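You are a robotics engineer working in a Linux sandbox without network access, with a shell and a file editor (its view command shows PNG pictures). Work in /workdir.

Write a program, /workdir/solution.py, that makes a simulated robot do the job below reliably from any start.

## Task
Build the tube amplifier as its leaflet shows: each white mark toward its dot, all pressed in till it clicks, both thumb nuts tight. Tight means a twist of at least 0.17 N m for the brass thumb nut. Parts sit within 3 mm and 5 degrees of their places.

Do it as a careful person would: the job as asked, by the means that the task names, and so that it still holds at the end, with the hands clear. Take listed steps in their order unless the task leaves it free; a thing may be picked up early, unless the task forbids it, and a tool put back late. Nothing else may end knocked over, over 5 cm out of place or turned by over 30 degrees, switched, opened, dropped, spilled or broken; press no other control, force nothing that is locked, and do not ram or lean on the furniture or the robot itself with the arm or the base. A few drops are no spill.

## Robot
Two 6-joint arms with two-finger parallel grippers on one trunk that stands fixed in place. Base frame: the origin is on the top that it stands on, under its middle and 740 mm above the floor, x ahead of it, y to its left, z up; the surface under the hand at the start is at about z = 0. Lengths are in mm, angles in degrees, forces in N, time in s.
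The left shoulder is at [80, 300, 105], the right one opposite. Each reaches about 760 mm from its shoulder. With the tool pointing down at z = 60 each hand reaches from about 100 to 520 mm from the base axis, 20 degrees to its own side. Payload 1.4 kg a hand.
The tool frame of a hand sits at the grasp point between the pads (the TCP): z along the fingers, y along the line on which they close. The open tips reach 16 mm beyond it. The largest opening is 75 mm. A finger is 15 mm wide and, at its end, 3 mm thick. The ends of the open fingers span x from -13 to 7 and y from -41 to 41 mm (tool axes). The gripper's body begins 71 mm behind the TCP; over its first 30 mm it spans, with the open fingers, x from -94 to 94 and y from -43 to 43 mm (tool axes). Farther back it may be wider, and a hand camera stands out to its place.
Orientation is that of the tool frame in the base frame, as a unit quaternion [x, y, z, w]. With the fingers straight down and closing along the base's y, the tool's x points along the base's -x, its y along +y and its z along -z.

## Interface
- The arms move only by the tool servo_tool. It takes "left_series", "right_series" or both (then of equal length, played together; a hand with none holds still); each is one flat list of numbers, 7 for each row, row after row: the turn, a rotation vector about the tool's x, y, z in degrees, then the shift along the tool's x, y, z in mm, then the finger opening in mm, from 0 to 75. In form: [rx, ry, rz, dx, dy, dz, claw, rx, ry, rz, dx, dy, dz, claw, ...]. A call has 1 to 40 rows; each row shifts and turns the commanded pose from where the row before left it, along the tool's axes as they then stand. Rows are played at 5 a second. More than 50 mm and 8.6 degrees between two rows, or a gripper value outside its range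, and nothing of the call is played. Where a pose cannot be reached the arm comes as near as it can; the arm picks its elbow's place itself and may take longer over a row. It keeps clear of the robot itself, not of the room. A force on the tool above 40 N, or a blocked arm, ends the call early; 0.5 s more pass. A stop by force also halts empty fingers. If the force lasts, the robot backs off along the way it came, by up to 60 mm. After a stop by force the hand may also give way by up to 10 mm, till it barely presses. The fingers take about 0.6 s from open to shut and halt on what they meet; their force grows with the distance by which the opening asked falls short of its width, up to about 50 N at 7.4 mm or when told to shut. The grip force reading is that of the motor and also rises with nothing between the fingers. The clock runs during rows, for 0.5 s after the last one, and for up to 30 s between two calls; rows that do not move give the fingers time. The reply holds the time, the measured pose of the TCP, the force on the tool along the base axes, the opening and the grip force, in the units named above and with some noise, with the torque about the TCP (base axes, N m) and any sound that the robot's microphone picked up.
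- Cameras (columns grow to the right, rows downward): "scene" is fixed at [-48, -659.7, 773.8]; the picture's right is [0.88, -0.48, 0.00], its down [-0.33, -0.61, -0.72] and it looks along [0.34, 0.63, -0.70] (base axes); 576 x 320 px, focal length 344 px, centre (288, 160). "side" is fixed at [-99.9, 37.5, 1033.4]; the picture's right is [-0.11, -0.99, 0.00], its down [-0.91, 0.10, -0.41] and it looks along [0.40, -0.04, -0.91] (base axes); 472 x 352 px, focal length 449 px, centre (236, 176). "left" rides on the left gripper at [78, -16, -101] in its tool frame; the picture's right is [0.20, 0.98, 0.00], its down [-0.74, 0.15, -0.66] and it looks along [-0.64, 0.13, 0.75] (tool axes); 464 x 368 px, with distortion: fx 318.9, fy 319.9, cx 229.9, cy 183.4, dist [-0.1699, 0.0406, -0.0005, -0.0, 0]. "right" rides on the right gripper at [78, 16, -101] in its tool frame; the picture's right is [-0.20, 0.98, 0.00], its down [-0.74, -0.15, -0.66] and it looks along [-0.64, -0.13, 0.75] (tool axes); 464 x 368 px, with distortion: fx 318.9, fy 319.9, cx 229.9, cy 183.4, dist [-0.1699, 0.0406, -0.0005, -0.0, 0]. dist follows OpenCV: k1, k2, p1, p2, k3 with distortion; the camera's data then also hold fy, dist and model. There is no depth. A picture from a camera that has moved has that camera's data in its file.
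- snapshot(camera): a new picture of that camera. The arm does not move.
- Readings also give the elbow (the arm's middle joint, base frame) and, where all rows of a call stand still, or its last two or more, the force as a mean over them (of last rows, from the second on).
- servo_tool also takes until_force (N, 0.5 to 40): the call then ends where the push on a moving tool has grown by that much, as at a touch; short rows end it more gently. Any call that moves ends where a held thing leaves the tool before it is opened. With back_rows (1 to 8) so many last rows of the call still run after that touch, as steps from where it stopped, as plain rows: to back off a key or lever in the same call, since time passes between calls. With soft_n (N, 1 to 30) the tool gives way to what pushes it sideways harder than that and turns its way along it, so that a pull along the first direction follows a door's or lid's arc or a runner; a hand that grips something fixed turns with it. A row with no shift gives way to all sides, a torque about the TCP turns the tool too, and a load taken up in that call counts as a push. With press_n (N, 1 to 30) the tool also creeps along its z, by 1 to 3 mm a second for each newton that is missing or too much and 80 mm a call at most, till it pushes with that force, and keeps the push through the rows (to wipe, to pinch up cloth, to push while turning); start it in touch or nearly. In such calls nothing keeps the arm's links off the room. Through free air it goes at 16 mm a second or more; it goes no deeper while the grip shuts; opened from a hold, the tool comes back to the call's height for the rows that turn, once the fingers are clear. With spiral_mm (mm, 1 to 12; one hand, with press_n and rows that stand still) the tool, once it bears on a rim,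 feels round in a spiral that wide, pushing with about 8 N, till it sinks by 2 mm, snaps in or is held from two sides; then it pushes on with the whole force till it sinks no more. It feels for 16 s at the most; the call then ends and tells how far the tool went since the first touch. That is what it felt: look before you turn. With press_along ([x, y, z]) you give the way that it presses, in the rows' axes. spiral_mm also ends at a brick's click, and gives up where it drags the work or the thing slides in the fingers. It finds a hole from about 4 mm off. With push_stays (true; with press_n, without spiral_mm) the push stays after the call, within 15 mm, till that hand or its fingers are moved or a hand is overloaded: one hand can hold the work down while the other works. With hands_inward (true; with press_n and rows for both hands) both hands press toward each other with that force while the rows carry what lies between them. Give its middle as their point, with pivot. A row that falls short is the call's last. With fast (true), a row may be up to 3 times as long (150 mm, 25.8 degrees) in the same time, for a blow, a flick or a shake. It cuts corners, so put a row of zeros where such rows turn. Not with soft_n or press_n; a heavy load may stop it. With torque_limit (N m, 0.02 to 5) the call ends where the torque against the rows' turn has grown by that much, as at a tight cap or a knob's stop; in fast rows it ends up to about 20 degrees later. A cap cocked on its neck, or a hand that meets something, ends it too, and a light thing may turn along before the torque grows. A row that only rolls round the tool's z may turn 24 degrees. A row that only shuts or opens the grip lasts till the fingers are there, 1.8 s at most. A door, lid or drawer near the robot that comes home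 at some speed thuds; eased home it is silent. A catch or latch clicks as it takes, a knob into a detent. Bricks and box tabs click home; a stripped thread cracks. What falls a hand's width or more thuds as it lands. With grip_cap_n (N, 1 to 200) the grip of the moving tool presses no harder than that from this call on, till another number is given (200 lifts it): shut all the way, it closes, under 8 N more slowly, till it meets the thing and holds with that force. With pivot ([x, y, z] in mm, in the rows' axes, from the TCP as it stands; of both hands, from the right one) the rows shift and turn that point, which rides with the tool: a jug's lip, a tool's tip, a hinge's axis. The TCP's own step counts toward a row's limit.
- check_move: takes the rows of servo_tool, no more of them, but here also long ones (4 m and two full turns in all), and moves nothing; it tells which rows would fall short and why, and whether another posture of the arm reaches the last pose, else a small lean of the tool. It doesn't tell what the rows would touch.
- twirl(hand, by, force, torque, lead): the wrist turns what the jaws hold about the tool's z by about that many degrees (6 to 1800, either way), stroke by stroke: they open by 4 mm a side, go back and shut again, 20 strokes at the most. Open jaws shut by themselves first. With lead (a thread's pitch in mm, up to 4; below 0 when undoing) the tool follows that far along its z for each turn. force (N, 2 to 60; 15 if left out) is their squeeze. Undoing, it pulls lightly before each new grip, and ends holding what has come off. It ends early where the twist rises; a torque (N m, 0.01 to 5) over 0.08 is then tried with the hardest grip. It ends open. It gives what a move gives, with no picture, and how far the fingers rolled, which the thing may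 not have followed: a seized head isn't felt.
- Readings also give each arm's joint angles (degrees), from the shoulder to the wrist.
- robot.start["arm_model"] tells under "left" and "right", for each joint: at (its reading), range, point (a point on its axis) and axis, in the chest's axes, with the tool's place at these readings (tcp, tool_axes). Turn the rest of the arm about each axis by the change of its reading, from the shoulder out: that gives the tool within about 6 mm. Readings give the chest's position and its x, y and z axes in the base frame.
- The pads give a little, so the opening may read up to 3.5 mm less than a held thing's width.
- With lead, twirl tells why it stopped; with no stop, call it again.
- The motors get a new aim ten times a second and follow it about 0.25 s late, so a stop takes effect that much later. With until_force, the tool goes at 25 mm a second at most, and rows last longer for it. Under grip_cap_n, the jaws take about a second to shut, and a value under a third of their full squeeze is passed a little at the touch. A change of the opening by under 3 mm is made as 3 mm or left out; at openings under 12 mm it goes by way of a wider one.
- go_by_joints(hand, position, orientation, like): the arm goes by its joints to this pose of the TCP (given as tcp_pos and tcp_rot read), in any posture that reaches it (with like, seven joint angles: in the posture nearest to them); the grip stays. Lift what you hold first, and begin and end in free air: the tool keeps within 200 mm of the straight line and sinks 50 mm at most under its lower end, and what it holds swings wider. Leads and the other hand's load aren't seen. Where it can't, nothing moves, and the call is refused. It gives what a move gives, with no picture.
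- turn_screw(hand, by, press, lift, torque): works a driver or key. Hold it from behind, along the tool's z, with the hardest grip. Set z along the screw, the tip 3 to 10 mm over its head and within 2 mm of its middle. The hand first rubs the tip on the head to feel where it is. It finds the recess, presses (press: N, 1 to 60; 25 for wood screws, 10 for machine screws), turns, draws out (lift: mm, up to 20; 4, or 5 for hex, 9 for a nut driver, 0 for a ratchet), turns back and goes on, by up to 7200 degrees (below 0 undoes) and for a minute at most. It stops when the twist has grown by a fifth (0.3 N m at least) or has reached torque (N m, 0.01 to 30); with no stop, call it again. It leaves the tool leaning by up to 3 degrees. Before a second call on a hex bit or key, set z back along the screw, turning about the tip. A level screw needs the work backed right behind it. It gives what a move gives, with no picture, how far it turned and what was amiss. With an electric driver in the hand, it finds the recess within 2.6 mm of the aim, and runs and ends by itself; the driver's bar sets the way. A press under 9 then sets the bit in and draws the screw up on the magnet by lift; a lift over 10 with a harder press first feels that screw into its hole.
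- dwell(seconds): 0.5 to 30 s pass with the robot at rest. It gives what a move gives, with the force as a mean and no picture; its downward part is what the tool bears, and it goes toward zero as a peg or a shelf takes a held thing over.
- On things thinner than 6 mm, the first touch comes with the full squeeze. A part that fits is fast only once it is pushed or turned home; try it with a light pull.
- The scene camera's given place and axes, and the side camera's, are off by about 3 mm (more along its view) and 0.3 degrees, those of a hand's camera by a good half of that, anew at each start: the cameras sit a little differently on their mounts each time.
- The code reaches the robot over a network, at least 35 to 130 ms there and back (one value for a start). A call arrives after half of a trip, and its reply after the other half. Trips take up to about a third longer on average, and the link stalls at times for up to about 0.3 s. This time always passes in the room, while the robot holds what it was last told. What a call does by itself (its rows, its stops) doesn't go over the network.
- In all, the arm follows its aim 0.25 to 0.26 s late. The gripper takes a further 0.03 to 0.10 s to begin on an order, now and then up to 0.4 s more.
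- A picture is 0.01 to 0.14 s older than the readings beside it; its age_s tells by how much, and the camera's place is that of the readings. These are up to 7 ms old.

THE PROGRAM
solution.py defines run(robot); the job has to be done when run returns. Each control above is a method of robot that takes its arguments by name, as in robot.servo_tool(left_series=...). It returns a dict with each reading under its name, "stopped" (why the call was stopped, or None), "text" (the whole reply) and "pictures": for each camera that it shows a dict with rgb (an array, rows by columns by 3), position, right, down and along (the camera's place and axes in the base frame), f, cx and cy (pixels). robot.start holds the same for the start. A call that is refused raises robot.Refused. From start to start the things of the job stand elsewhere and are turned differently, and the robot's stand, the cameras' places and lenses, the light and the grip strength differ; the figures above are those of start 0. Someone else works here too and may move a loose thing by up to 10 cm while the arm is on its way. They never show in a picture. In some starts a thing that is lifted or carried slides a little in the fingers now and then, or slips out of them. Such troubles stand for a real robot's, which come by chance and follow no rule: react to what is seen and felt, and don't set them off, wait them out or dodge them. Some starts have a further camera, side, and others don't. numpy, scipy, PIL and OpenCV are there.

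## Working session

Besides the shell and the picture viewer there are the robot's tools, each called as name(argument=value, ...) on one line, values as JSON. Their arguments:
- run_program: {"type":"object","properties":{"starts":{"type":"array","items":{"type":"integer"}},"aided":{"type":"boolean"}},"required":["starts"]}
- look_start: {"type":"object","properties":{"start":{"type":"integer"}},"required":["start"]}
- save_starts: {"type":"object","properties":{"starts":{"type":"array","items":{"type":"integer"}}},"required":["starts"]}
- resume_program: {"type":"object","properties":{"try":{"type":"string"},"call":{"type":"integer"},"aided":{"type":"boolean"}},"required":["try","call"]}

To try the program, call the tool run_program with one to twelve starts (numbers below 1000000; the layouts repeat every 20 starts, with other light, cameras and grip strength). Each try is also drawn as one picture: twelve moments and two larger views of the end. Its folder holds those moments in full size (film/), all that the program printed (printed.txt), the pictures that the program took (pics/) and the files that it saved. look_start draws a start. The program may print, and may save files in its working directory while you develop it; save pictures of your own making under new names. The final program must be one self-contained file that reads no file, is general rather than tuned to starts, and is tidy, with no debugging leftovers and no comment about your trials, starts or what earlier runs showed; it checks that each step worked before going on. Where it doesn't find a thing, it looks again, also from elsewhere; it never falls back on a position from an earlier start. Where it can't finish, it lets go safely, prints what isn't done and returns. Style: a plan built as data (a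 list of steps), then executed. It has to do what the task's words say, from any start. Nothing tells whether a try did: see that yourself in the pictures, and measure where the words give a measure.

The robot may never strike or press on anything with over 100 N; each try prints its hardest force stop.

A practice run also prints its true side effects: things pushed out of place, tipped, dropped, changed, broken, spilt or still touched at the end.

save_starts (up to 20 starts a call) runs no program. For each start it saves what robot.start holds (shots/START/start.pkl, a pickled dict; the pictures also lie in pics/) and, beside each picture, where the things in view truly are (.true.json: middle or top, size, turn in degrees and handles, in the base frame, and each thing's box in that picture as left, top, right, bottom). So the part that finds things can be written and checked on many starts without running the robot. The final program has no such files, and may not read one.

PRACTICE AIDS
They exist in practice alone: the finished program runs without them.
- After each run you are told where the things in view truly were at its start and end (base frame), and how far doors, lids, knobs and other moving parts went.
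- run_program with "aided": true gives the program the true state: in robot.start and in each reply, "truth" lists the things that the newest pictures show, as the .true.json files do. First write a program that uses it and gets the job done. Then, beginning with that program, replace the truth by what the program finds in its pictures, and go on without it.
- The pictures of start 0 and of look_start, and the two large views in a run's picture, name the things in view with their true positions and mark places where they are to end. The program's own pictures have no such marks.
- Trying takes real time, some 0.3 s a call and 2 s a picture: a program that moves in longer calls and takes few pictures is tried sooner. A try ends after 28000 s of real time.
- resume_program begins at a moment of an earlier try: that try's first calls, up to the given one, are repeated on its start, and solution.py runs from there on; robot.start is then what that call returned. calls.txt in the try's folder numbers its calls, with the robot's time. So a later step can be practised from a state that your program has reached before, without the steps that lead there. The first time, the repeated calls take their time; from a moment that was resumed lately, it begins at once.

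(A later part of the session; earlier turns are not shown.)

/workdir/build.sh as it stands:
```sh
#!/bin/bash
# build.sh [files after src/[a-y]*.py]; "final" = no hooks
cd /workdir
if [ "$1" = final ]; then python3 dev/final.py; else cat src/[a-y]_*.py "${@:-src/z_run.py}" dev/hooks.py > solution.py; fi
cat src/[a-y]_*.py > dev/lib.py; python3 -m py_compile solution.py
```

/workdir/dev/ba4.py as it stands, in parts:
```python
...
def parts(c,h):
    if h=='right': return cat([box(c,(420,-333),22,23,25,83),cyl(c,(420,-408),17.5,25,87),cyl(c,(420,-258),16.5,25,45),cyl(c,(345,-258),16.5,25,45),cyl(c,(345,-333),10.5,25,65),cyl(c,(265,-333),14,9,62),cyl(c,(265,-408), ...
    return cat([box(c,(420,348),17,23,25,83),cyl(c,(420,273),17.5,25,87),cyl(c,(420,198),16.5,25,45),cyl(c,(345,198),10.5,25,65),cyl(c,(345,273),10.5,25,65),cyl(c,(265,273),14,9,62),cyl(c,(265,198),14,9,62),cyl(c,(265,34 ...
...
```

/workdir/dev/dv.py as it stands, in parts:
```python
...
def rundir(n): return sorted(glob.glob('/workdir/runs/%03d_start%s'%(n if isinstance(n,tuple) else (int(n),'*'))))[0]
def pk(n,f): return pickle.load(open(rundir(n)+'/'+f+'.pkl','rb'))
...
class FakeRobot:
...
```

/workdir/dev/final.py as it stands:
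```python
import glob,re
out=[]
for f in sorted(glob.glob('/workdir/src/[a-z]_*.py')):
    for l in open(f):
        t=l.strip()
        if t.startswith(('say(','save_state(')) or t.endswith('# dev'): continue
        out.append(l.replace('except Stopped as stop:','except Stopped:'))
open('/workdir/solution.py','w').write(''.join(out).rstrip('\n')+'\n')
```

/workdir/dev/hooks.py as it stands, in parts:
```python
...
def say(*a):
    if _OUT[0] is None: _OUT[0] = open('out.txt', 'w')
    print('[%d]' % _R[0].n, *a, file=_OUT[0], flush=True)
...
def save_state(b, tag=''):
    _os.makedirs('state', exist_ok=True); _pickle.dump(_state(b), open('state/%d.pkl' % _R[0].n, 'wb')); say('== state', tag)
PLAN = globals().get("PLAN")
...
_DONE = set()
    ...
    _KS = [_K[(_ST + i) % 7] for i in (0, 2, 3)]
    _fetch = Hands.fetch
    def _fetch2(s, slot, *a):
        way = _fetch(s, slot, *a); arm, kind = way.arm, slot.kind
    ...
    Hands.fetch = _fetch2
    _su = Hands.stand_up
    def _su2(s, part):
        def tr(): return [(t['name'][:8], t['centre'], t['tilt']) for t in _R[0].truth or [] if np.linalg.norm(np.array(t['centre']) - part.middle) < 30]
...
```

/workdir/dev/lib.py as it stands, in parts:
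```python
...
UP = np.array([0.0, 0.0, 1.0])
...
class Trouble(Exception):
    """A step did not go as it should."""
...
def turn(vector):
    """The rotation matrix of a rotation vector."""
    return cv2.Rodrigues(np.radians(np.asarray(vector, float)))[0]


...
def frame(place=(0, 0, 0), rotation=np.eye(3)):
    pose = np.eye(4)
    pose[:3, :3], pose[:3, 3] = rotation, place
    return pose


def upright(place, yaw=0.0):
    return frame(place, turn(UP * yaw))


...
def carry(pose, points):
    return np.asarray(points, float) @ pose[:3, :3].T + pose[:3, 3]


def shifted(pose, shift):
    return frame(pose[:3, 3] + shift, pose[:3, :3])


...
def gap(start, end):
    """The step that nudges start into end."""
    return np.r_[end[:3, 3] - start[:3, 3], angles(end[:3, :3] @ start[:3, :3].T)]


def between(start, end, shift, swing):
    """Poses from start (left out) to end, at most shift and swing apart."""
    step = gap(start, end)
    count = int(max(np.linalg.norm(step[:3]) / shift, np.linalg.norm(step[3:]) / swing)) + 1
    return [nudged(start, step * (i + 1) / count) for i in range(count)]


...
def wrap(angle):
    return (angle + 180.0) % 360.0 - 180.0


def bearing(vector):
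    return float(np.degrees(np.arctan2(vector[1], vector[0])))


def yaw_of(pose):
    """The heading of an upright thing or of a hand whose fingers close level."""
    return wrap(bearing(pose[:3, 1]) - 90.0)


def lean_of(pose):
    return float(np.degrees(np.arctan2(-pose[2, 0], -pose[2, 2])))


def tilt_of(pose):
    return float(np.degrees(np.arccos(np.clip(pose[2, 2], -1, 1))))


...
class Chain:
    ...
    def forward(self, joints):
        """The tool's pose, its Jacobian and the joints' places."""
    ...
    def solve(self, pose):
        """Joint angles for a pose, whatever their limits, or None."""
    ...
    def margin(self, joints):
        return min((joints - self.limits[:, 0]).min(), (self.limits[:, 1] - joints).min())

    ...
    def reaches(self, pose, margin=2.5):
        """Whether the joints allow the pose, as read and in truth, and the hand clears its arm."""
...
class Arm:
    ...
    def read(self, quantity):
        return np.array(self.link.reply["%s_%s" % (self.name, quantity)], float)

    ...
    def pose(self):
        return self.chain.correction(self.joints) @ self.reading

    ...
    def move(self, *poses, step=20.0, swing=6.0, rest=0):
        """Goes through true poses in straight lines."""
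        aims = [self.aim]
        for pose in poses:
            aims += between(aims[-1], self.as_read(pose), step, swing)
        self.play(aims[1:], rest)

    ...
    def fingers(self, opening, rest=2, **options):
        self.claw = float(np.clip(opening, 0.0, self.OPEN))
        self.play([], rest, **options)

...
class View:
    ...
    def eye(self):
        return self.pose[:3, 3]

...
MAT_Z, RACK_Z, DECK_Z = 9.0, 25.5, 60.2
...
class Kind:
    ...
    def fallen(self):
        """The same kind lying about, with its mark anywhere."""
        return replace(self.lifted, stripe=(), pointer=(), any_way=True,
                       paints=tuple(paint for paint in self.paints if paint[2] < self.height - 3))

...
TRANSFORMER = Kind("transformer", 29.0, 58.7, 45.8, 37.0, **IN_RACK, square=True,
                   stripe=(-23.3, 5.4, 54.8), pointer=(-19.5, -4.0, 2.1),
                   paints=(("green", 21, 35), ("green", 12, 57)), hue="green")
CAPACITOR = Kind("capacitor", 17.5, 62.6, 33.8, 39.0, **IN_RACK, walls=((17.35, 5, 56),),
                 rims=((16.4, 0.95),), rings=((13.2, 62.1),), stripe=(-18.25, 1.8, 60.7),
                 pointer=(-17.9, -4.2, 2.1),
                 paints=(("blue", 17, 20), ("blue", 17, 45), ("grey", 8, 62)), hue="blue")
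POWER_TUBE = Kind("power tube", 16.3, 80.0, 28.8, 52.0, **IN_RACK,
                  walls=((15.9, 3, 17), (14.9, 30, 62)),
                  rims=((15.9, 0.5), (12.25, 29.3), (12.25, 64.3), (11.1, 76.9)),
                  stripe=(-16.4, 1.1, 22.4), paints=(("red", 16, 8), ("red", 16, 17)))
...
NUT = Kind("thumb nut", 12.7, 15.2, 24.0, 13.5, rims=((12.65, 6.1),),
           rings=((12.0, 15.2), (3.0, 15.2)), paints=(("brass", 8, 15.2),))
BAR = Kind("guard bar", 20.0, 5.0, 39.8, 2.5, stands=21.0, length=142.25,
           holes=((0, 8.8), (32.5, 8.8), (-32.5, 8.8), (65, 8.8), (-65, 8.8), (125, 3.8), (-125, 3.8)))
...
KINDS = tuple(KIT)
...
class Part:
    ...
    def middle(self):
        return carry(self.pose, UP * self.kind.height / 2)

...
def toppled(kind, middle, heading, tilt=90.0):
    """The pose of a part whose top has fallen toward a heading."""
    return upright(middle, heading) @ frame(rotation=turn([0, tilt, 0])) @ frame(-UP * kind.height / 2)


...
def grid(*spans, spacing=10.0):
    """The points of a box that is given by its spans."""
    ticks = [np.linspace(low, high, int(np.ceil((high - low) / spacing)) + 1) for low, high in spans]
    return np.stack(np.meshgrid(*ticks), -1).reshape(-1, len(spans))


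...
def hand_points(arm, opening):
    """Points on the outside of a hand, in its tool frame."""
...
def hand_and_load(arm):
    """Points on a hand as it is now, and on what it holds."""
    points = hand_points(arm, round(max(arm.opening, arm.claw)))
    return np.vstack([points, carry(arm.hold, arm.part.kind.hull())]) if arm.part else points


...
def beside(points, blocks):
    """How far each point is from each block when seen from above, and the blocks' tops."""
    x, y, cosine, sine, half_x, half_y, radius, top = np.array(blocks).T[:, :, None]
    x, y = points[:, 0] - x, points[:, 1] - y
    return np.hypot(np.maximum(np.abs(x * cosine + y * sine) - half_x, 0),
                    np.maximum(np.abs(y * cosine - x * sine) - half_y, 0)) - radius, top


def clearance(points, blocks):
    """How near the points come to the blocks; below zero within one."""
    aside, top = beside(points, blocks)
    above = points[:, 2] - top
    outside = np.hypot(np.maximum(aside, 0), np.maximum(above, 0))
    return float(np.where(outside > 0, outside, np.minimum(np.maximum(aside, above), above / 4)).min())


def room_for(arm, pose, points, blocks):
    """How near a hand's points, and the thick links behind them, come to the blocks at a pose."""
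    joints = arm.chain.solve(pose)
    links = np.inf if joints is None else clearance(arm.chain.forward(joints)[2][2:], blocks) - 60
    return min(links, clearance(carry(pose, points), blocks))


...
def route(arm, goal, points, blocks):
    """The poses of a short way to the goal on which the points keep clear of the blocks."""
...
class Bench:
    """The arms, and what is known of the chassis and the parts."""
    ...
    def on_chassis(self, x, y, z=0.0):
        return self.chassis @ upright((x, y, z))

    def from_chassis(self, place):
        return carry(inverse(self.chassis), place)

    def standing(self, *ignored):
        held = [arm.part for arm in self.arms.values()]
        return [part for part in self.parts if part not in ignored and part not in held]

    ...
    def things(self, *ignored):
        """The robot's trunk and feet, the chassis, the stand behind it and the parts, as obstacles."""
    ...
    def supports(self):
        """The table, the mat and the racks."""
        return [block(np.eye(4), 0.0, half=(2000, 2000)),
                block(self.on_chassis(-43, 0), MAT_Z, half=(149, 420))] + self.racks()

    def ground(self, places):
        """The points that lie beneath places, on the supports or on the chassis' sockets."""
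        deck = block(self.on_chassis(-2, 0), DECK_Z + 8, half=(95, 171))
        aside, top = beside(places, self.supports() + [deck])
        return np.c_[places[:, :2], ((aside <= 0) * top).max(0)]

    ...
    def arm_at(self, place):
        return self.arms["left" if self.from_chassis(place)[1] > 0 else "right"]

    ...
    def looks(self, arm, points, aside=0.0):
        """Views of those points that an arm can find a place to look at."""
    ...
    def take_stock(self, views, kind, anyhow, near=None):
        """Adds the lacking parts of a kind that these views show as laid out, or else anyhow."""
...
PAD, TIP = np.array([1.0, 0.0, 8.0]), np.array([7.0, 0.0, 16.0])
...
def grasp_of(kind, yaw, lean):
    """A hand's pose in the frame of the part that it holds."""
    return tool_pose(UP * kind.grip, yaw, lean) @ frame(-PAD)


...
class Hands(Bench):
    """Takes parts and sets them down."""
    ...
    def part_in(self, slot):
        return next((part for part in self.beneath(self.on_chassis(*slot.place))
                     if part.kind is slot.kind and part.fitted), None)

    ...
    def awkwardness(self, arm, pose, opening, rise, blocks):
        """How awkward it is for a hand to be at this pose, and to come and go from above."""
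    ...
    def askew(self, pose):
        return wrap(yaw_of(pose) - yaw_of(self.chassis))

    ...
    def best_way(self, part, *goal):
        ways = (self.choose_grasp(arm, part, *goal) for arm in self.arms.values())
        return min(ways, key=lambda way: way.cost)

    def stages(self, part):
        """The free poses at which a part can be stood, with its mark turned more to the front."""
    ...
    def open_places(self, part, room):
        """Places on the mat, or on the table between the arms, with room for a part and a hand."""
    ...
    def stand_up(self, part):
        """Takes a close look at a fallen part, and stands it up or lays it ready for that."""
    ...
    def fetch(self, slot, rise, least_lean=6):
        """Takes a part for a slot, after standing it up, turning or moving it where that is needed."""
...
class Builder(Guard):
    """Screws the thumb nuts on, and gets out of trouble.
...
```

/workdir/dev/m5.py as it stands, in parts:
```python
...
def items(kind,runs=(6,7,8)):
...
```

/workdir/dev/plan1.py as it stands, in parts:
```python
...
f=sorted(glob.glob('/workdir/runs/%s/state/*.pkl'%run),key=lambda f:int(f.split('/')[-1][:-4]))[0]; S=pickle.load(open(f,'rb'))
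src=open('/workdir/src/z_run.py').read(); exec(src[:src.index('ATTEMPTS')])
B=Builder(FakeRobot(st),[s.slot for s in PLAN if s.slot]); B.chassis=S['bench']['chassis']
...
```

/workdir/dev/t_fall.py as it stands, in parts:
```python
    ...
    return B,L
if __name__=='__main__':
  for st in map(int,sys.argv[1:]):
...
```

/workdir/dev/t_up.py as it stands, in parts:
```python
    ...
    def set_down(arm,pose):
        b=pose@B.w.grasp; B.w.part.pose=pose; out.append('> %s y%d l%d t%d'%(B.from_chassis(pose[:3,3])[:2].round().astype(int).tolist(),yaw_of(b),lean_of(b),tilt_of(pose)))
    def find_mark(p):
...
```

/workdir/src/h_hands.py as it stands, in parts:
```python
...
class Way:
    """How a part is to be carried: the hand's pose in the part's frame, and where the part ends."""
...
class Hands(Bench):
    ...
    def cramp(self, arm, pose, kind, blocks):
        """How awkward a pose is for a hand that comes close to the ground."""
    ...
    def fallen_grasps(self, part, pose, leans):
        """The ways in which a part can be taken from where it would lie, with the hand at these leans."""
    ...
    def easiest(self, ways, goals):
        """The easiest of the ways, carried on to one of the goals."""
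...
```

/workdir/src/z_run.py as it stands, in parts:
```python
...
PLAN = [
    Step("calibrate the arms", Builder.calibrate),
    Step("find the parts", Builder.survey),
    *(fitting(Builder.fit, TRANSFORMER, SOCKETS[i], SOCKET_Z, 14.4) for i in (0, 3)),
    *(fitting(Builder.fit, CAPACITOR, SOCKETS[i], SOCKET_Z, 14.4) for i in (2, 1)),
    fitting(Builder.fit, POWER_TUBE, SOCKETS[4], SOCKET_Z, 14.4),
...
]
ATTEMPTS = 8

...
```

View /workdir/v/a.png

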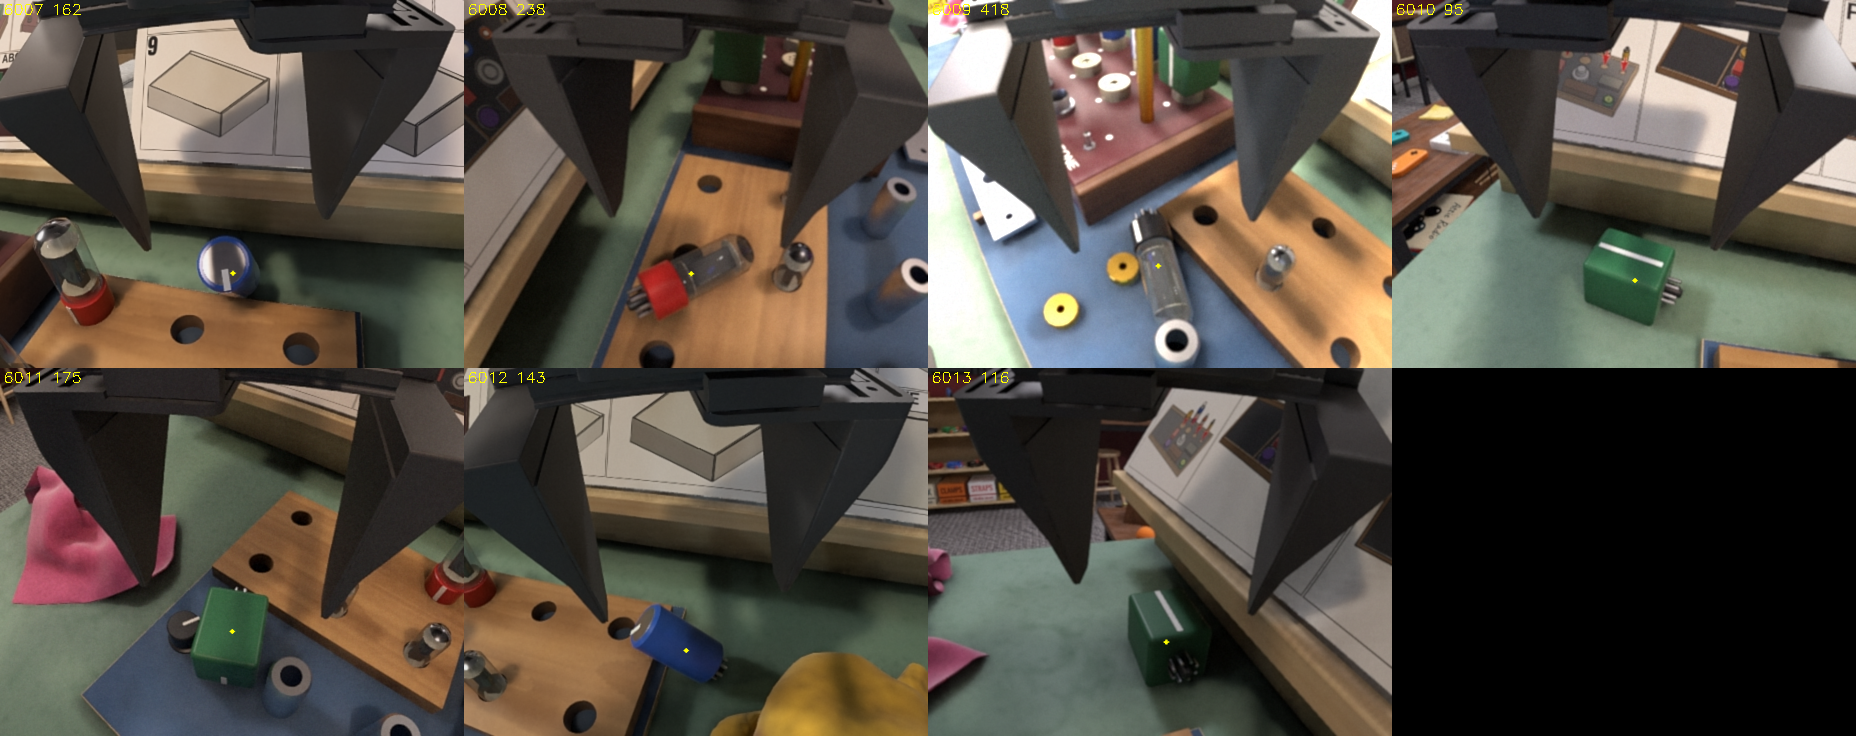

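```bash
cd /workdir && cat > dev/feas2.py <<'E'
from dv import *
import os,sys,collections
src=open('/workdir/src/z_run.py').read(); exec(src[:src.index('ATTEMPTS')])
KN={k.name:k for k in KINDS}
def state(run,st,n=None):
    d=rundir((run,st)); ns=sorted(int(f[:-4]) for f in os.listdir(d+'/state')); n=ns[-2] if n is None else max(m for m in ns if m<=n); S=pk((run,st),'state/%d'%n)
    B=Builder(FakeRobot(st%20),[s.slot for s in PLAN if s.slot]); B.chassis=S['bench']['chassis']
    B.parts=[Part(**dict(p,kind=KN[p['kind']])) for p in S['parts']]; B.layout=[Part(**dict(p,kind=KN[p['kind']])) for p in S['racked']]
    for h,a in B.arms.items(): a.chain.errors=S['arms'][h]['errors']; a.lens=S['arms'][h]['lens']
    return B
E
./p <<'E'
from feas2 import *
for st in (6008,6009,6011,6013):
    B=state(45,st); part=[p for p in B.parts if p.lying][0]; kind=part.kind; blocks=B.things(part); print(st,kind.name,part.middle,bearing(part.pose[:3,2]))
    arm=B.arm_at(part.middle)
    for off in (-25,-12,0,12):
      for side in (1,-1):
        row=[]
        for lean in range(-38,47,12):
            g=frame((min(0.0, kind.girth - 12.5), 0, off))@grasp_of(kind,90-90*side,lean+side*90); pose=part.pose@g
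            pts=hand_points(arm,kind.width+16)
            r=arm.chain.reaches(pose,4); r2=arm.chain.reaches(shifted(pose,UP*35))
            row.append('%s%s%4.0f/%3.0f'%('R' if r else '-','U' if r2 else '-',room_for(arm,pose,pts,blocks),clearance(carry(pose,pts),B.supports())))
        print(' %3d'%off,'yaw %4d'%B.askew(pose),*row)
E
```

```text
6008 power tube [405.89 289.93  41.8 ] -136.82921857002984
 -25 yaw -136 --  -7/  8 --  -4/  7 --   1/  8 --  11/  8 --  23/  7 --  16/  7 --  -8/  6 -- -45/  6
 -25 yaw   43 ---153/  8 -- -50/  7 R- -30/  8 RU  -6/  8 RU  22/  7 RU  28/  7 RU   1/  6 RU -10/  6
 -12 yaw -136 --  -8/  8 --  -5/  7 --  -3/  8 --   3/  8 --  13/  7 --  22/  7 --   1/  6 -- -36/  6
 -12 yaw   43 ---132/  8 -- -41/  7 RU -21/  8 RU   4/  8 RU  31/  7 RU  28/  7 RU   7/  6 RU  -4/  6
   0 yaw -136 --  -8/  8 --  -8/  7 --  -6/  8 --  -3/  8 --   3/  7 --  12/  7 --  10/  6 -- -27/  6
   0 yaw   43 -- -55/  8 -- -32/  7 RU -12/  8 RU  12/  8 RU  23/  7 RU  17/  7 RU  10/  6 RU   2/  6
  12 yaw -136 --  -9/  8 -U  -9/  7 --  -9/  8 --  -7/  8 --  -4/  7 --   0/  7 --   6/  6 -- -18/  6
  12 yaw   43 -- -46/  8 -- -24/  7 --  -3/  8 --  15/  8 --  11/  7 --   6/  7 --   1/  6 --  -4/  6
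6009 rectifier tube [ 277.48 -265.46   25.3 ] -112.63916934576042
 -25 yaw -114 RU -10/ -1 RU  -8/ -1 RU  -8/ -2 -U  -7/ -2 --  -7/ -1 -- -24/ -1 -- -31/ -1 -- -58/ -1
 -25 yaw   65 RU -47/ -2 RU -47/ -2 RU -53/ -1 RU -12/ -0 RU  -8/ -2 RU  -9/ -2 RU  -8/ -1 RU  -6/ -1
 -12 yaw -114 -U -10/  3 RU  -7/  4 RU  -7/  4 RU  -7/  4 --  -8/  4 --  -7/  4 -- -28/  2 -- -44/  1
 -12 yaw   65 RU -40/ -2 RU -60/ -1 RU -40/  1 RU  -7/  1 RU  -7/  2 RU  -6/  4 RU  -7/  4 RU  -6/  4
   0 yaw -114 -U  -9/  8 RU  -6/  7 RU  -5/  8 RU  -1/  8 --   2/  7 --   2/  7 -- -24/  6 -- -34/  5
   0 yaw   65 -- -49/ -2 RU -58/ -0 RU -28/  2 RU  -1/  6 RU   2/  6 RU   1/  7 RU  -1/  6 RU  -1/  6
  12 yaw -114 -U -10/  8 RU  -8/  7 RU  -4/  8 RU  -4/  8 -U   0/  7 --   3/  7 --  -3/  6 -- -19/  6
  12 yaw   65 -- -75/ -2 RU -47/  0 RU -15/  6 RU   6/  8 RU   8/  7 RU   6/  7 RU   0/  6 RU  -3/  6
6011 transformer [263.8  323.77  31.9 ] -153.41009310767558
 -25 yaw -153 -- -11/  7 -- -12/  6 -- -12/  7 --  -7/  8 --  -6/  9 --  -5/  9 --  -6/ 10 --  -6/  8
 -25 yaw   26 --  -5/ -0 RU  -6/  3 RU  -6/  4 RU  -7/  6 RU  -7/  8 RU  -5/  8 RU  -4/  7 RU  -4/  7
 -12 yaw -153 -- -13/ 14 -- -12/ 14 -- -10/ 14 -- -11/ 15 --  -8/ 14 --  -8/ 13 --  -7/ 13 --  -6/  6
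 -12 yaw   26 R-  -6/ -0 RU  -7/  6 RU  -8/ 10 RU  -7/ 14 RU  -7/ 14 RU  -7/ 13 RU  -7/ 13 -- -11/ 13
   0 yaw -153 -- -15/ 14 -- -11/ 14 -- -11/ 14 -- -10/ 15 --  -9/ 14 --  -8/ 13 --  -9/ 13 --  -8/  4
   0 yaw   26 R-  -8/  1 RU  -9/  9 RU  -9/ 14 RU  -4/ 15 RU  -6/ 14 RU  -8/ 13 -- -11/ 13 -- -11/ 13
  12 yaw -153 -- -22/ 14 -- -10/ 14 -- -11/ 14 -- -10/ 15 -- -10/ 14 -- -10/ 13 -- -10/ 13 -- -10/  4
  12 yaw   26 R- -10/  1 RU -10/ 12 RU -10/ 14 RU -10/ 15 RU -10/ 14 -U -11/ 13 -- -10/ 13 -- -10/ 13
6013 transformer [484.78 443.39  22.9 ] 88.29115580122463
 -25 yaw   89 --  10/ 14 -- -17/ 14 -- -18/ 14 RU -20/ 15 RU -20/ 14 RU -21/ 13 RU -21/ 13 RU -22/ 13
 -25 yaw  -90 -- -22/ -2 -U -22/  7 RU -22/ 14 RU -22/ 15 RU -21/ 14 R- -20/ 13 -- -18/ 13 -- -15/ 13
 -12 yaw   89 --  10/ 14 -- -16/ 14 -- -18/ 14 -U -19/ 15 RU -20/ 14 RU -21/ 13 RU -21/ 13 RU -22/ 13
 -12 yaw  -90 -- -22/ -1 -U -22/ 11 RU -22/ 14 RU -21/ 15 RU -21/ 14 -- -19/ 13 -- -17/ 13 --  11/ 13
   0 yaw   89 --  10/ 14 --  10/ 14 -- -18/ 14 -- -19/ 15 RU -20/ 14 RU -20/ 13 RU -21/ 13 RU -21/ 13
   0 yaw  -90 -- -22/ -1 -U -22/ 14 RU -22/ 14 RU -21/ 15 RU -20/ 14 -- -19/ 13 -- -17/ 13 --  10/ 13
  12 yaw   89 --  10/ 14 --  10/ 14 -- -17/ 14 -- -19/ 15 RU -20/ 14 RU -20/ 13 RU -21/ 13 RU -21/ 13
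  12 yaw  -90 -- -22/ -1 -U -22/ 14 RU -21/ 14 RU -21/ 15 R- -20/ 14 -- -19/ 13 -- -16/ 13 --  10/ 13
```

```bash
cd /workdir && cp -r src dev/src_ctx_2240 && ./p <<'E'
sub('e_search',"for tilt in (90, 48) if kind.square else (90,):","for tilt in (90, 50, 32) if kind.spigot else (90,):")
sub('g_bench',"grid((-330, 130), (-500, 500), (0, 0), spacing=2.5)","grid((-330, 175), (-540, 540), (0, 0), spacing=2.5)")
sub('g_bench','''# Places in the chassis' frame at which the arms look for parts, and further ones for lost parts.
SURVEY_SPOTS = [(-30, 340), (-50, 260), (-140, 220), (-150, 40)]
FURTHER_SPOTS = [(-250, 90), (0, 80)]''','''# Places in the chassis' frame at which the arms look for parts, with the headings of these looks,
# and further ones for lost parts.
SURVEY_SPOTS = [(-30, 340, 0), (-10, 330, -35), (-10, 250, -35), (-50, 260, 0), (-140, 220, 0),
                (-150, 40, 0)]
FURTHER_SPOTS = [(-250, 90, 0), (0, 80, 0), (60, 430, 20)]''')
cut('g_bench','''            for arm in self.arms.values():
                spots = [self.on_chassis(x, arm.side * y, -30)''','''            for kind in filter(self.lacking, KINDS):
                self.take_stock(views, kind, again)''','''            for arm in self.arms.values():
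                for x, y, heading in SURVEY_SPOTS + FURTHER_SPOTS * again:
                    spot = self.on_chassis(x, arm.side * y, -30)[:3, 3]
                    views += self.looks(arm, [spot], arm.side * (heading + aside))
''')
sub('g_bench',"itertools.cycle((0, -35, 30, -15, -55, 15, 50))","itertools.cycle((0, 30, -20, 15, -40, 50))")
cut('h_hands','''        for arm, side, lean in itertools.product(self.arms.values(), (1, -1), leans):''','''    def easiest(''','''        for arm, side, lean, along in itertools.product(self.arms.values(), (1, -1), leans, alongs):
            grasp = grasp_of(kind, 90 - 90 * side, lean + side * tilt_of(pose))
            grasp = frame((min(0.0, kind.girth - 12.5), 0, along)) @ grasp
            cost = self.cramp(arm, pose @ grasp, kind, blocks) + abs(along) / 2
            ways.append(Way(cost, arm, part, grasp))
        return sorted((way for way in ways if np.isfinite(way.cost)), key=lambda way: way.cost)

''')
sub('h_hands',"def fallen_grasps(self, part, pose, leans):","def fallen_grasps(self, part, pose, leans, alongs=(0,)):")
E
grep -n "def easiest" -A28 src/h_hands.py | head -50; cat dev/t_stock.py; cat dev/plan1.py
```

```text
211:    def easiest(self, ways, goals):
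212-        """The easiest of the ways, carried on to one of the goals."""
213-        best = Way(np.inf)
214-        for way in ways:
215-            blocks = self.things(way.part)
216-            for goal in goals:
217-                cost = way.cost + self.cramp(way.arm, goal @ way.grasp, way.part.kind, blocks)
218-                best = replace(way, cost=cost, goal=goal) if cost < best.cost else best
219-        return best
220-
221-    def way_up(self, part):
222-        """The way to stand a fallen part up; or else to lay it so that there is one."""
223-        kind, headings = part.kind, range(0, 360, 30)
224-        ways = self.fallen_grasps(part, part.pose, range(-38, 47, 4))
225-        tilt = 25.0 * (kind.height < 1.6 * kind.radius)
226-        rise = UP * (kind.spigot + kind.radius * np.sin(np.radians(tilt)))
227-        way = self.easiest(ways, [upright(place + rise, heading) @ frame(rotation=turn([0, tilt, 0]))
228-                                  for place in self.open_places(part, kind.radius) for heading in headings])
229-        if way.arm or not ways:
230-            return way
231-        beds = [toppled(kind, place + UP * kind.girth, heading)
232-                for place in self.open_places(part, kind.height / 2 + kind.spigot / 2) for heading in headings]
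233-        costs = [min((way.cost for way in self.fallen_grasps(part, bed, [-34]) if lean_of(way.grasp) > 0),
234-                     default=np.inf) for bed in beds]
235-        return self.easiest(ways, [beds[i] for i in np.argsort(costs)[:40] if np.isfinite(costs[i])])
236-
237-    def stand_up(self, part):
238-        """Takes a close look at a fallen part, and stands it up or lays it ready for that."""
239-        arm, along = self.arm_at(part.middle), wrap(2 * (bearing(part.pose[:3, 2]) - yaw_of(self.chassis))) / 2
from t_fall import *
import lib
lib.say=lambda *a:print(*a) if 'stock' in a[0] else None
for st in map(int,sys.argv[1:]):
    B,L=bench(st)
    T={(k,tuple(c)) for v in L for k,c in lying(v)}; seen=set()
    for k,c in T:
        if (k,tuple(np.round(np.array(c)/20))) in seen: continue
        seen.add((k,tuple(np.round(np.array(c)/20))))
        views=sorted(L,key=lambda v:np.linalg.norm(v.pixels(np.array([c]))[0]-(230,130))+np.linalg.norm(v.eye-c)/3)[:6:2]
        t=time.time(); print(st,k.name,np.round(c),end=''); n=len(B.parts); B.take_stock(views,k,True,np.array(c)); del B.parts[n:]; print('   %.0fs'%(time.time()-t))
from dv import *
import sys,glob
st=int(sys.argv[1]); run='032_start%d'%st
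f=sorted(glob.glob('/workdir/runs/%s/state/*.pkl'%run),key=lambda f:int(f.split('/')[-1][:-4]))[0]; S=pickle.load(open(f,'rb'))
src=open('/workdir/src/z_run.py').read(); exec(src[:src.index('ATTEMPTS')])
B=Builder(FakeRobot(st),[s.slot for s in PLAN if s.slot]); B.chassis=S['bench']['chassis']
B.parts=[Part(**dict(p,kind=KN[p['kind']])) for p in S['parts']]; B.layout=[replace(p) for p in B.parts]; B.find_mark=lambda p:setattr(p,"turned",True)
for h,a in B.arms.items(): a.chain.errors=S['arms'][h]['errors']; a.lens=S['arms'][h]['lens']
out=[]; t=time.time()
def pick(way): out.append('%s:%s %.0f y%d/%d l%d'%(way.part.kind.name[:5],way.arm.name[0],way.cost,round(yaw_of(way.part.pose@way.grasp)),round(yaw_of(way.goal@way.grasp)),round(lean_of(way.grasp)))); B.w=way
def set_down(arm,pose): B.w.part.pose=pose; out.append('-> %s'%B.from_chassis(pose[:3,3])[:2].round())
B.pick=pick; B.set_down=set_down
for s in B.slots:
    home=B.on_chassis(*s.place,s.seat)
    try:
        if s.kind is BAR:
            bar=B.loose(BAR)[0]
            if abs(wrap(yaw_of(bar.pose)-yaw_of(B.chassis)))>90: bar.pose=bar.pose@upright((0,0,0),180)
            out.append('bar %s'%[(round(abs(g[1,3])),round(lean_of(g))) for g in (B.bar_grasp(a,bar) for a in B.arms.values())]); bar.pose,bar.fitted=home,True; continue
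        if s.kind is NUT:
            a=B.arm_at(home[:3,3]); l=turning_lean(a,shifted(home,UP*16)); w=B.fetch(s,20,l); y=sweep(a,lambda yaw:shifted(home,UP*16)@grasp_of(NUT,yaw,lean_of(w.grasp))); l2=turning_lean(a,shifted(home,UP*6)); y2=sweep(a,lambda yaw:shifted(home,UP*6)@grasp_of(NUT,yaw,l2)); out.append('(%d %d..%d | %d %d..%d)'%(l,y[0],y[-1],l2,y2[0],y2[-1]))
        else: w=B.fetch(s,s.rim+s.over+12)
        w.part.pose,w.part.fitted=w.goal,True
    except Trouble as e: out.append('TROUBLE %s'%e); p=B.loose(s.kind)[0]; p.pose,p.fitted=home,True
print(st,round(time.time()-t),' | '.join(out))
```

```bash
cd /workdir && ./p <<'E'
cut('h_hands','    def easiest(','    def stand_up(','''    def easiest(self, ways, goals):
        """The easiest of the ways, carried on to one of the goals, which come with their costs."""
        best = Way(np.inf)
        for way in ways:
            blocks = self.things(way.part)
            for cost, goal in goals:
                cost += way.cost
                if cost < best.cost:
                    cost += self.cramp(way.arm, goal @ way.grasp, way.part.kind, blocks)
                    best = replace(way, cost=cost, goal=goal) if cost < best.cost else best
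        return best

    def way_up(self, part):
        """The way to stand a fallen part up; or else to lay it so that there is one."""
        kind, headings = part.kind, range(0, 360, 30)
        ways = self.fallen_grasps(part, part.pose, range(-38, 47, 4), (0, 12, -12))
        tilt = 25.0 * (kind.height < 1.6 * kind.radius)
        rise = UP * (kind.spigot + kind.radius * np.sin(np.radians(tilt)))
        way = self.easiest(ways, [(0, upright(place + rise, heading) @ frame(rotation=turn([0, tilt, 0])))
                                  for place in self.open_places(part, kind.radius) for heading in headings])
        if way.arm or not ways:
            return way
        beds = [toppled(kind, place + UP * kind.girth, heading)
                for place in self.open_places(part, kind.height / 2 + kind.spigot / 2) for heading in headings]
        return self.easiest(ways, [(onward.cost, bed) for bed in beds
                                   for onward in self.fallen_grasps(part, bed, [-34])
                                   if lean_of(onward.grasp) > 0])

    def make_room(self, fallen):
        """Moves a loose part that stands close to a fallen one out of the way."""
        def distance(pose):
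            return np.linalg.norm(pose[:2, 3] - fallen.middle[:2])

        near = [part for part in self.standing() if distance(part.pose) < 90
                and not (part.fitted or part.lying or part.kind is BAR)]
        for part in sorted(near, key=lambda part: distance(part.pose)):
            ways = (self.best_way(part, stage, 30) for stage in self.stages(part) if distance(stage) > 130)
            way = next((way for way in ways if way.arm), None)
            if way is not None:
                return way
        raise Trouble("there is no way to hold the fallen %s" % fallen.kind.name)

''')
sub('h_hands','''        way = self.way_up(part)
        self.pick(way)
        self.set_down(way.arm, way.goal)
        if tilt_of(way.goal) < 45:''','''        way = self.way_up(part)
        way = way if way.arm else self.make_room(part)
        self.pick(way)
        self.set_down(way.arm, way.goal)
        if way.part is part and tilt_of(way.goal) < 45:''')
sub('h_hands','''        """Moves a loose part that stands close to a fallen one out of the way."""''','''        """The way to take a loose part that stands close to a fallen one elsewhere."""''')
sub('h_hands','''        if arm is None:
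            raise Trouble("there is no way to hold a part")
''','')
sub('h_hands','''        opening = kind.width + 16
        points = hand_points(arm, opening)
        sag = 0.05 * np.linalg.norm((points - TIP)[:, [0, 2]], axis=1, keepdims=True)
        if (not -39 < lean_of(pose) < 69 or abs(self.askew(pose)) > 140
                or clearance(carry(pose, points) - UP * sag, self.supports()) < 1):
            return np.inf
''','''        if not -39 < lean_of(pose) < 69 or abs(self.askew(pose)) > 140:
            return np.inf
        opening = kind.width + 16
        points = hand_points(arm, opening)
        sag = 0.05 * np.linalg.norm((points - TIP)[:, [0, 2]], axis=1, keepdims=True)
        if clearance(carry(pose, points) - UP * sag, self.supports()) < 1:
            return np.inf
''')
sub('h_hands',"        for _ in range(8):\n            fallen","        for _ in range(10):\n            fallen")
E
./build.sh; cat > dev/t_up2.py <<'E'
from feas2 import *
import lib
def trial(B,part,slot,mark):
    kind=part.kind; t=time.time(); out=[kind.name[:6],B.from_chassis(part.middle).round().astype(int).tolist(),'h%d t%d'%(bearing(part.pose[:3,2]),tilt_of(part.pose))]
    mark=[mark]
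    def pick(w):
        a=w.part.pose@w.grasp; B.w=w; out.append('| %s%s%.0f y%d l%d'%('' if w.part is part else w.part.kind.name[:5]+':',w.arm.name[0],w.cost,yaw_of(a),lean_of(a)))
    def set_down(arm,pose):
        b=pose@B.w.grasp; B.w.part.pose=pose; out.append('> %s y%d l%d t%d'%(B.from_chassis(pose[:3,3])[:2].round().astype(int).tolist(),yaw_of(b),lean_of(b),tilt_of(pose)))
    def find_mark(p):
        true=p.pose@upright((0,0,0),mark[0])
        if abs(B.askew(true))<125 or not kind.stripe or kind.pointer: p.pose,p.turned=true,True; out.append('mark%d'%B.askew(true))
        else: p.pose=upright(p.place,yaw_of(B.chassis)+180); mark[0]=wrap(yaw_of(true)-yaw_of(p.pose)); out.append('back')
    lib.confirm_fallen=lambda v,p,q: replace(p,merit=1.0*(p is part))
    B.pick,B.set_down,B.find_mark,B.looks=pick,set_down,find_mark,lambda *a:[0]
    B.loose=lambda k,B=B:[part] if k is kind else []; B.lacking=lambda k:0
    try: w=B.fetch(slot,slot.rim+slot.over+12); out.append('OK y%d'%yaw_of(w.goal@w.grasp))
    except Trouble as e: out.append('FAIL %s'%e)
    print(*out,'%.0fs'%(time.time()-t),flush=True)
if __name__=='__main__':
  for st in map(int,sys.argv[1:]):
    B=state(45,st); P=[p for p in B.parts if p.lying]
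    if not P:
        k,c,h,t={6007:(CAPACITOR,(463,-355,39),196,34),6010:(TRANSFORMER,(456,467,23),82,90),6012:(CAPACITOR,(412,-470,29),97,49)}[st]; P=[Part(k,toppled(k,c,h,t))]; B.parts+=P
    part=P[0]; slot=[s for s in B.slots if s.kind is part.kind and not B.part_in(s)][0]
    trial(B,part,slot,90)
E
cd dev; (python3 t_up2.py 6007 6008 6009 > /tmp/a.txt 2>&1 &); python3 t_up2.py 6010 6011 6012 6013; sleep 20; cat /tmp/a.txt
```

```text
transf [140, 474, -37] h82 t90 FAIL there is no way to hold the fallen transformer 1s
transf [-87, 353, -28] h-153 t90 | shiel:l4 y-69 l10 > [-230, 50] y-69 l10 t0 | l59 y26 l13 > [-135, 265] y59 l13 t90 | l14 y-120 l-26 > [-90, 300] y-59 l64 t0 mark29 | l4 y30 l10 OK y0 14s
capaci [54, -434, -31] h97 t49 | r3 y-83 l21 > [-150, -390] y0 l-27 t0 mark-90 | r7 y-40 l14 > [62, -377] y50 l14 t0 | r2 y0 l10 OK y0 9s
transf [113, 492, -37] h88 t90 FAIL there is no way to hold the fallen transformer 1s
capaci [106, -324, -21] h-164 t34 | r3 y16 l22 > [-150, -390] y-30 l-12 t0 mark-120 | r19 y-60 l14 > [62, -378] y60 l14 t0 | r2 y-9 l14 OK y-9 8s
power  [50, 320, -18] h-136 t90 | small:l3 y0 l9 > [-230, 50] y-59 l10 t0 FAIL there is no way to hold the fallen power tube 3s
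rectif [-76, -249, -35] h-112 t90 | shiel:r11 y91 l10 > [-230, 50] y71 l10 t0 | thumb:r2 y-18 l10 > [-230, -50] y71 l10 t0 FAIL there is no way to hold the fallen rectifier tube 19s
```

```bash
cd /workdir && ./p <<'E'
from feas2 import *
for st in (6008,6009):
    B=state(45,st); part=[p for p in B.parts if p.lying][0]; kind=part.kind
    ways=B.fallen_grasps(part,part.pose,range(-38,47,4),(0,12,-12)); print(len(ways),[(round(w.cost),round(yaw_of(part.pose@w.grasp)),round(lean_of(part.pose@w.grasp)),round(lean_of(w.grasp))) for w in ways[:30]])
    P=B.open_places(part,kind.height/2+kind.spigot/2); print([B.from_chassis(p)[:2].round().astype(int).tolist() for p in P])
    P=B.open_places(part,kind.radius); print(len(P))
    for p in B.open_places(part,kind.height/2+kind.spigot/2):
        row=[]
        for h in range(0,360,30):
            bed=toppled(kind,p+UP*kind.girth,h); on=[w for w in B.fallen_grasps(part,bed,[-34]) if lean_of(w.grasp)>0]
            c=min([B.cramp(w.arm,bed@w.grasp,kind,B.things(part)) for w in ways],default=np.inf)
            row.append('%s%s'%('O' if on else '-','L' if np.isfinite(c) else '-'))
        print(B.from_chassis(p)[:2].round(),*row)
E
```

```text
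0 []
[]
11
9 [(14, 67, 14, -76), (14, 67, 10, -80), (14, 67, 6, -84), (14, 67, 2, -88), (14, 67, 18, -72), (18, 67, -2, -92), (20, 67, 22, -68), (22, 67, -6, -96), (26, 67, 26, -64)]
[]
12
```

```bash
cd /workdir && ./p <<'E'
from feas2 import *
B=state(45,6008); part=[p for p in B.parts if p.lying][0]; kind=part.kind; arm=B.arms['left']; blocks=B.things(part)
print(part.middle,tilt_of(part.pose))
for lean in (2,10,22):
    g=grasp_of(kind,180,lean-90); pose=part.pose@g
    pts=hand_points(arm,kind.width+16); sag=0.05*np.linalg.norm((pts-TIP)[:,[0,2]],axis=1,keepdims=True)
    print(lean_of(pose),B.askew(pose),clearance(carry(pose,pts)-UP*sag,B.supports()),B.awkwardness(arm,pose,kind.width+16,35,blocks),room_for(arm,pose,pts,blocks),B.cramp(arm,pose,kind,blocks))
print(B.fallen_grasps(part,part.pose,[10]))
print([(p.kind.name,p.middle.round()) for p in B.parts if p.lying or p.kind is POWER_TUBE])
E
```

```text
[405.89 289.93  41.8 ] 90.0
2.000000000000002 43.110119133120946 7.944471370657233 0.0 21.32339223122591 0.9806496444493095
10.000000000000002 43.110119133120946 7.379648909900752 0.0 22.729028407973193 1.3521583939779853
21.999999999999993 43.110119133120946 6.634889602970226 0.0 16.61880619485766 2.1219087047257705
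[Way(cost=np.float64(1.3521583939779855), arm=<lib.Arm object at 0x7f1af3b07e00>, part=Part(kind=Kind(name='power tube', radius=16.3, height=80.0, width=28.8, grip=52.0, stands=25.5, spigot=13.5, sunk=0.0, square=False, length=0.0, holes=(), walls=((15.9, 3, 17), (14.9, 30, 62)), rims=((15.9, 0.5), (12.25, 29.3), (12.25, 64.3), (11.1, 76.9)), rings=(), stripe=(-16.4, 1.1, 22.4), pointer=(), paints=(('red', 16, 8), ('red', 16, 17)), hue='grey', pins=(8.7, -10, -1.5), vent=0.0, any_way=False), pose=array([[ -0.  ,   0.68,  -0.73, 435.06],
       [ -0.  ,  -0.73,  -0.68, 317.29],
       [ -1.  ,   0.  ,   0.  ,  41.8 ],
       [  0.  ,   0.  ,   0.  ,   1.  ]]), merit=np.float64(0.6364490365982055), turned=False, fitted=False), grasp=array([[ 0.17, -0.  ,  0.98, -8.05],
       [-0.  , -1.  , -0.  ,  0.  ],
       [ 0.98,  0.  , -0.17, 52.4 ],
       [ 0.  ,  0.  ,  0.  ,  1.  ]]), goal=None)]
[('power tube', array([ 419., -257.,   66.])), ('power tube', array([406., 290.,  42.]))]
```

```bash
cd /workdir && ./p <<'E'
from feas2 import *
B=state(45,6008); part=[p for p in B.parts if p.lying][0]; kind=part.kind; arm=B.arms['left']; blocks=B.things(part)
print(arm.chain.limits.T, arm.chain.home)
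print(len(B.fallen_grasps(part,part.pose,range(-38,47,4),(0,12,-12))), arm.chain.guess)
pose=part.pose@grasp_of(kind,180,10-90); print(arm.chain.solve(pose)); arm.chain.guess=arm.chain.home; print(arm.chain.solve(pose))
import timeit
def f(): arm.chain.guess=arm.chain.home; arm.chain.solve(pose)
print(timeit.timeit(f,number=100)*10,'ms from home', timeit.timeit(lambda:arm.chain.solve(shifted(pose,np.random.randn(3)*10)),number=100)*10)
E
```

```text
[[-148.  -88.    2.  -88.    2. -118.]
 [ 173.  118.  175.   88.  178.  118.]] [ 0.38 25.64 75.69 79.72 89.71  0.49]
0 [  21.71    2.12  127.31   40.85  109.83 -116.83]
[   1.43   16.33  102.05   54.48   97.   -315.84]
[  1.44  16.33 102.04  54.48  97.01  44.17]
0.5607554000016535 ms from home 0.3443745399999898
```

```bash
cd /workdir && (cd dev; python3 plan1.py 3 > /tmp/before.txt) ; ./p <<'E'
cut('b_arm','''        for start in (self.guess, self.home):''','''    def margin(''','''        joints = self.home
        for _ in range(30):
            reached, jacobian, _ = self.forward(joints)
            miss = gap(reached, pose)
            if np.abs(miss).max() < 0.02:
                return self.home + wrap(joints - self.home)
            step = np.linalg.solve(jacobian.T @ jacobian + 1e-3 * np.eye(6), jacobian.T @ miss)
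            joints = joints + step * min(1.0, 20.0 / np.abs(step).max())
        return None

''')
sub('b_arm',"        self.guess = self.home\n","")
cut('h_hands','    def open_places(','    def cramp(','''    def open_poses(self, part, tilt):
        """Poses at a tilt, on the mat or on the table between the arms, for which there is room."""
        kind, blocks, poses = part.kind, self.things(part), []
        places = carry(self.chassis, np.vstack([grid((-180, 60), (-390, 390), (0, 0), spacing=30),
                                                grid((-250, -220), (-150, 150), (0, 0), spacing=30)]))
        for place, heading in itertools.product(self.ground(places), range(0, 360, 30)):
            pose = toppled(kind, place, heading, tilt)
            hull = carry(pose, kind.hull())
            levels = self.ground(hull)[:, 2]
            if levels.max() == levels.min() <= MAT_Z and beside(hull, blocks)[0].min() > 8:
                rise = kind.girth if tilt > 45 else place[2] - hull[:, 2].min()
                poses.append(shifted(pose, UP * rise))
        return poses

    def handy(self, part, pose):
        """Whether a hand could take a part that stood at a pose's place."""
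        kind, blocks = part.kind, self.things(part)
        hand = upright(pose[:3, 3], yaw_of(self.chassis)) @ grasp_of(kind, 0, 14)
        return any(self.awkwardness(arm, hand, kind.width + 16, 35, blocks) < 10
                   for arm in self.arms.values())

''')
cut('h_hands','''        kind, headings = part.kind, range(0, 360, 30)''','''    def make_room(''','''        ways = self.fallen_grasps(part, part.pose, range(-38, 47, 4), (0, 12, -12))
        if not ways:
            return Way(np.inf)
        tilt = 25.0 * (part.kind.height < 1.6 * part.kind.radius)
        way = self.easiest(ways, [(0, pose) for pose in self.open_poses(part, tilt) if self.handy(part, pose)])
        return way if way.arm else self.easiest(ways, [
            (onward.cost, bed) for bed in self.open_poses(part, 90)
            for onward in self.fallen_grasps(part, bed, [-34]) if lean_of(onward.grasp) > 0])

''')
E
./build.sh; cd dev; (python3 t_up2.py 6007 6008 6009 > /tmp/a.txt 2>&1 &); python3 t_up2.py 6011 6012;  python3 plan1.py 3 > /tmp/after.txt; cat /tmp/a.txt; diff <(tr '|' '\n' < /tmp/before.txt) <(tr '|' '\n' < /tmp/after.txt); cat /tmp/after.txt
```

```text
transf [-87, 353, -28] h-153 t90 | shiel:l4 y-69 l10 > [-230, 50] y-69 l10 t0 | l34 y26 l13 > [-90, 271] y-90 l13 t90 | l11 y90 l-34 > [-90, 300] y-59 l56 t0 mark29 | l4 y30 l10 OK y0 33s
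capaci [54, -434, -31] h97 t49 | r3 y-83 l21 > [-150, -390] y0 l-27 t0 mark-90 | r7 y-40 l14 > [62, -377] y50 l14 t0 | r2 y0 l10 OK y0 15s
capaci [106, -324, -21] h-164 t34 | r3 y16 l22 > [-150, -390] y-30 l-12 t0 mark-120 | r19 y-60 l14 > [62, -378] y60 l14 t0 | r2 y-9 l14 OK y-9 14s
power  [50, 320, -18] h-136 t90 | l11 y43 l-2 > [-130, 325] y-60 l-2 t90 | l11 y120 l-38 > [-60, 270] y-60 l52 t0 mark29 | l2 y0 l10 OK y-29 19s
rectif [-76, -249, -35] h-112 t90 | r25 y67 l2 > [-126, -321] y59 l2 t90 | r11 y-120 l-38 > [-60, -210] y60 l52 t0 back | r86 y-88 l14 > [-13, -228] y91 l14 t0 mark-31 | r2 y-10 l10 OK y21 25s
1c1
< 3 37 trans:l 3 y18/0 l10 
---
> 3 53 trans:l 3 y18/0 l10 
3 53 trans:l 3 y18/0 l10 | trans:r 10 y22/0 l10 | capac:r 2 y16/10 l10 | capac:l 5 y4/0 l18 | power:l 5 y-40/-30 l10 | recti:r 2 y18/-10 l14 | power:r 6 y-16/-10 l14 | small:r 8 y0/-10 l22 | small:l 7 y0/10 l22 | small:l 10 y0/0 l22 | shiel:l 7 y10/20 l22 | shiel:l 6 y0/0 l22 | shiel:r 8 y10/-10 l22 | knob:r 29 y-28/-10 l26 | knob:l 29 y-23/0 l26 | bar [(44, 30), (44, 30)] | thumb:r 28 y40/-30 l28 | (28 80..-30 | 28 85..-35) | thumb:r 4 y-30/90 l10 | -> [-150.   -0.] | thumb:l 26 y0/20 l28 | (28 20..-95 | 28 25..-100)
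```

```bash
cd /workdir && ./p <<'E'
cut('dev/hooks.py',"    _fetch = Hands.fetch\n","    _su = Hands.stand_up",'''    ATTEMPTS = 5
    _travel = Bench.travel
    def _travel2(s, arm, goal, *a):
        kind = arm.part and arm.part.kind
        if kind in _KS and kind.name not in _DONE and _sys._getframe(1).f_code.co_name == 'approach':
            _DONE.add(kind.name); poses = [arm.pose]
            for p in route(arm, goal, hand_and_load(arm), s.blocks()): poses += between(poses[-1], p, 10, 5)
            k = int(_rng.uniform(0.02, 0.9) * len(poses)) + 1
            arm.move(*poses[1:k + 1], rest=1); say('NOTE dropped', kind.name, (arm.pose @ arm.hold)[:3, 3])
            arm.fingers(kind.width + 10, 6); arm.fingers(0, 3); arm.move(*poses[k:], rest=1); return
        return _travel(s, arm, goal, *a)
    Bench.travel = _travel2
''')
sub('dev/hooks.py',"    _su = Hands.stand_up\n","    PLAN = [p for p in PLAN if not p.slot or p.slot.kind not in (BAR, NUT)]\n    _su = Hands.stand_up\n")
E
./build.sh; tail -25 dev/hooks.py | cut -c1-160
```

```text
    def _pb2(s, bar):
        _pb(s, bar)
        if 'one' not in _DONE: s.arms['left'].fingers(60, 4); _once('one')
    Guard.pick_bar = _pb2
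if _ST // 1000 == 6:      # let parts fall over on purpose
    _rng = np.random.default_rng(_ST); _K = [TRANSFORMER, CAPACITOR, POWER_TUBE, SMALL_TUBE, SHIELD, RECTIFIER, KNOB]
    _KS = [_K[(_ST + i) % 7] for i in (0, 2, 3)]
    ATTEMPTS = 5
    _travel = Bench.travel
    def _travel2(s, arm, goal, *a):
        kind = arm.part and arm.part.kind
        if kind in _KS and kind.name not in _DONE and _sys._getframe(1).f_code.co_name == 'approach':
            _DONE.add(kind.name); poses = [arm.pose]
            for p in route(arm, goal, hand_and_load(arm), s.blocks()): poses += between(poses[-1], p, 10, 5)
            k = int(_rng.uniform(0.02, 0.9) * len(poses)) + 1
            arm.move(*poses[1:k + 1], rest=1); say('NOTE dropped', kind.name, (arm.pose @ arm.hold)[:3, 3])
            arm.fingers(kind.width + 10, 6); arm.fingers(0, 3); arm.move(*poses[k:], rest=1); return
        return _travel(s, arm, goal, *a)
    Bench.travel = _travel2
    PLAN = [p for p in PLAN if not p.slot or p.slot.kind not in (BAR, NUT)]
    _su = Hands.stand_up
    def _su2(s, part):
        def tr(): return [(t['name'][:8], t['centre'], t['tilt']) for t in _R[0].truth or [] if np.linalg.norm(np.array(t['centre']) - part.middle) < 30]
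        _su(s, part); [a.look() for a in s.arms.values() if not a.parked]; say('NOTE stood', part.middle, round(tilt_of(part.pose)), tr())
    Hands.stand_up = _su2
```

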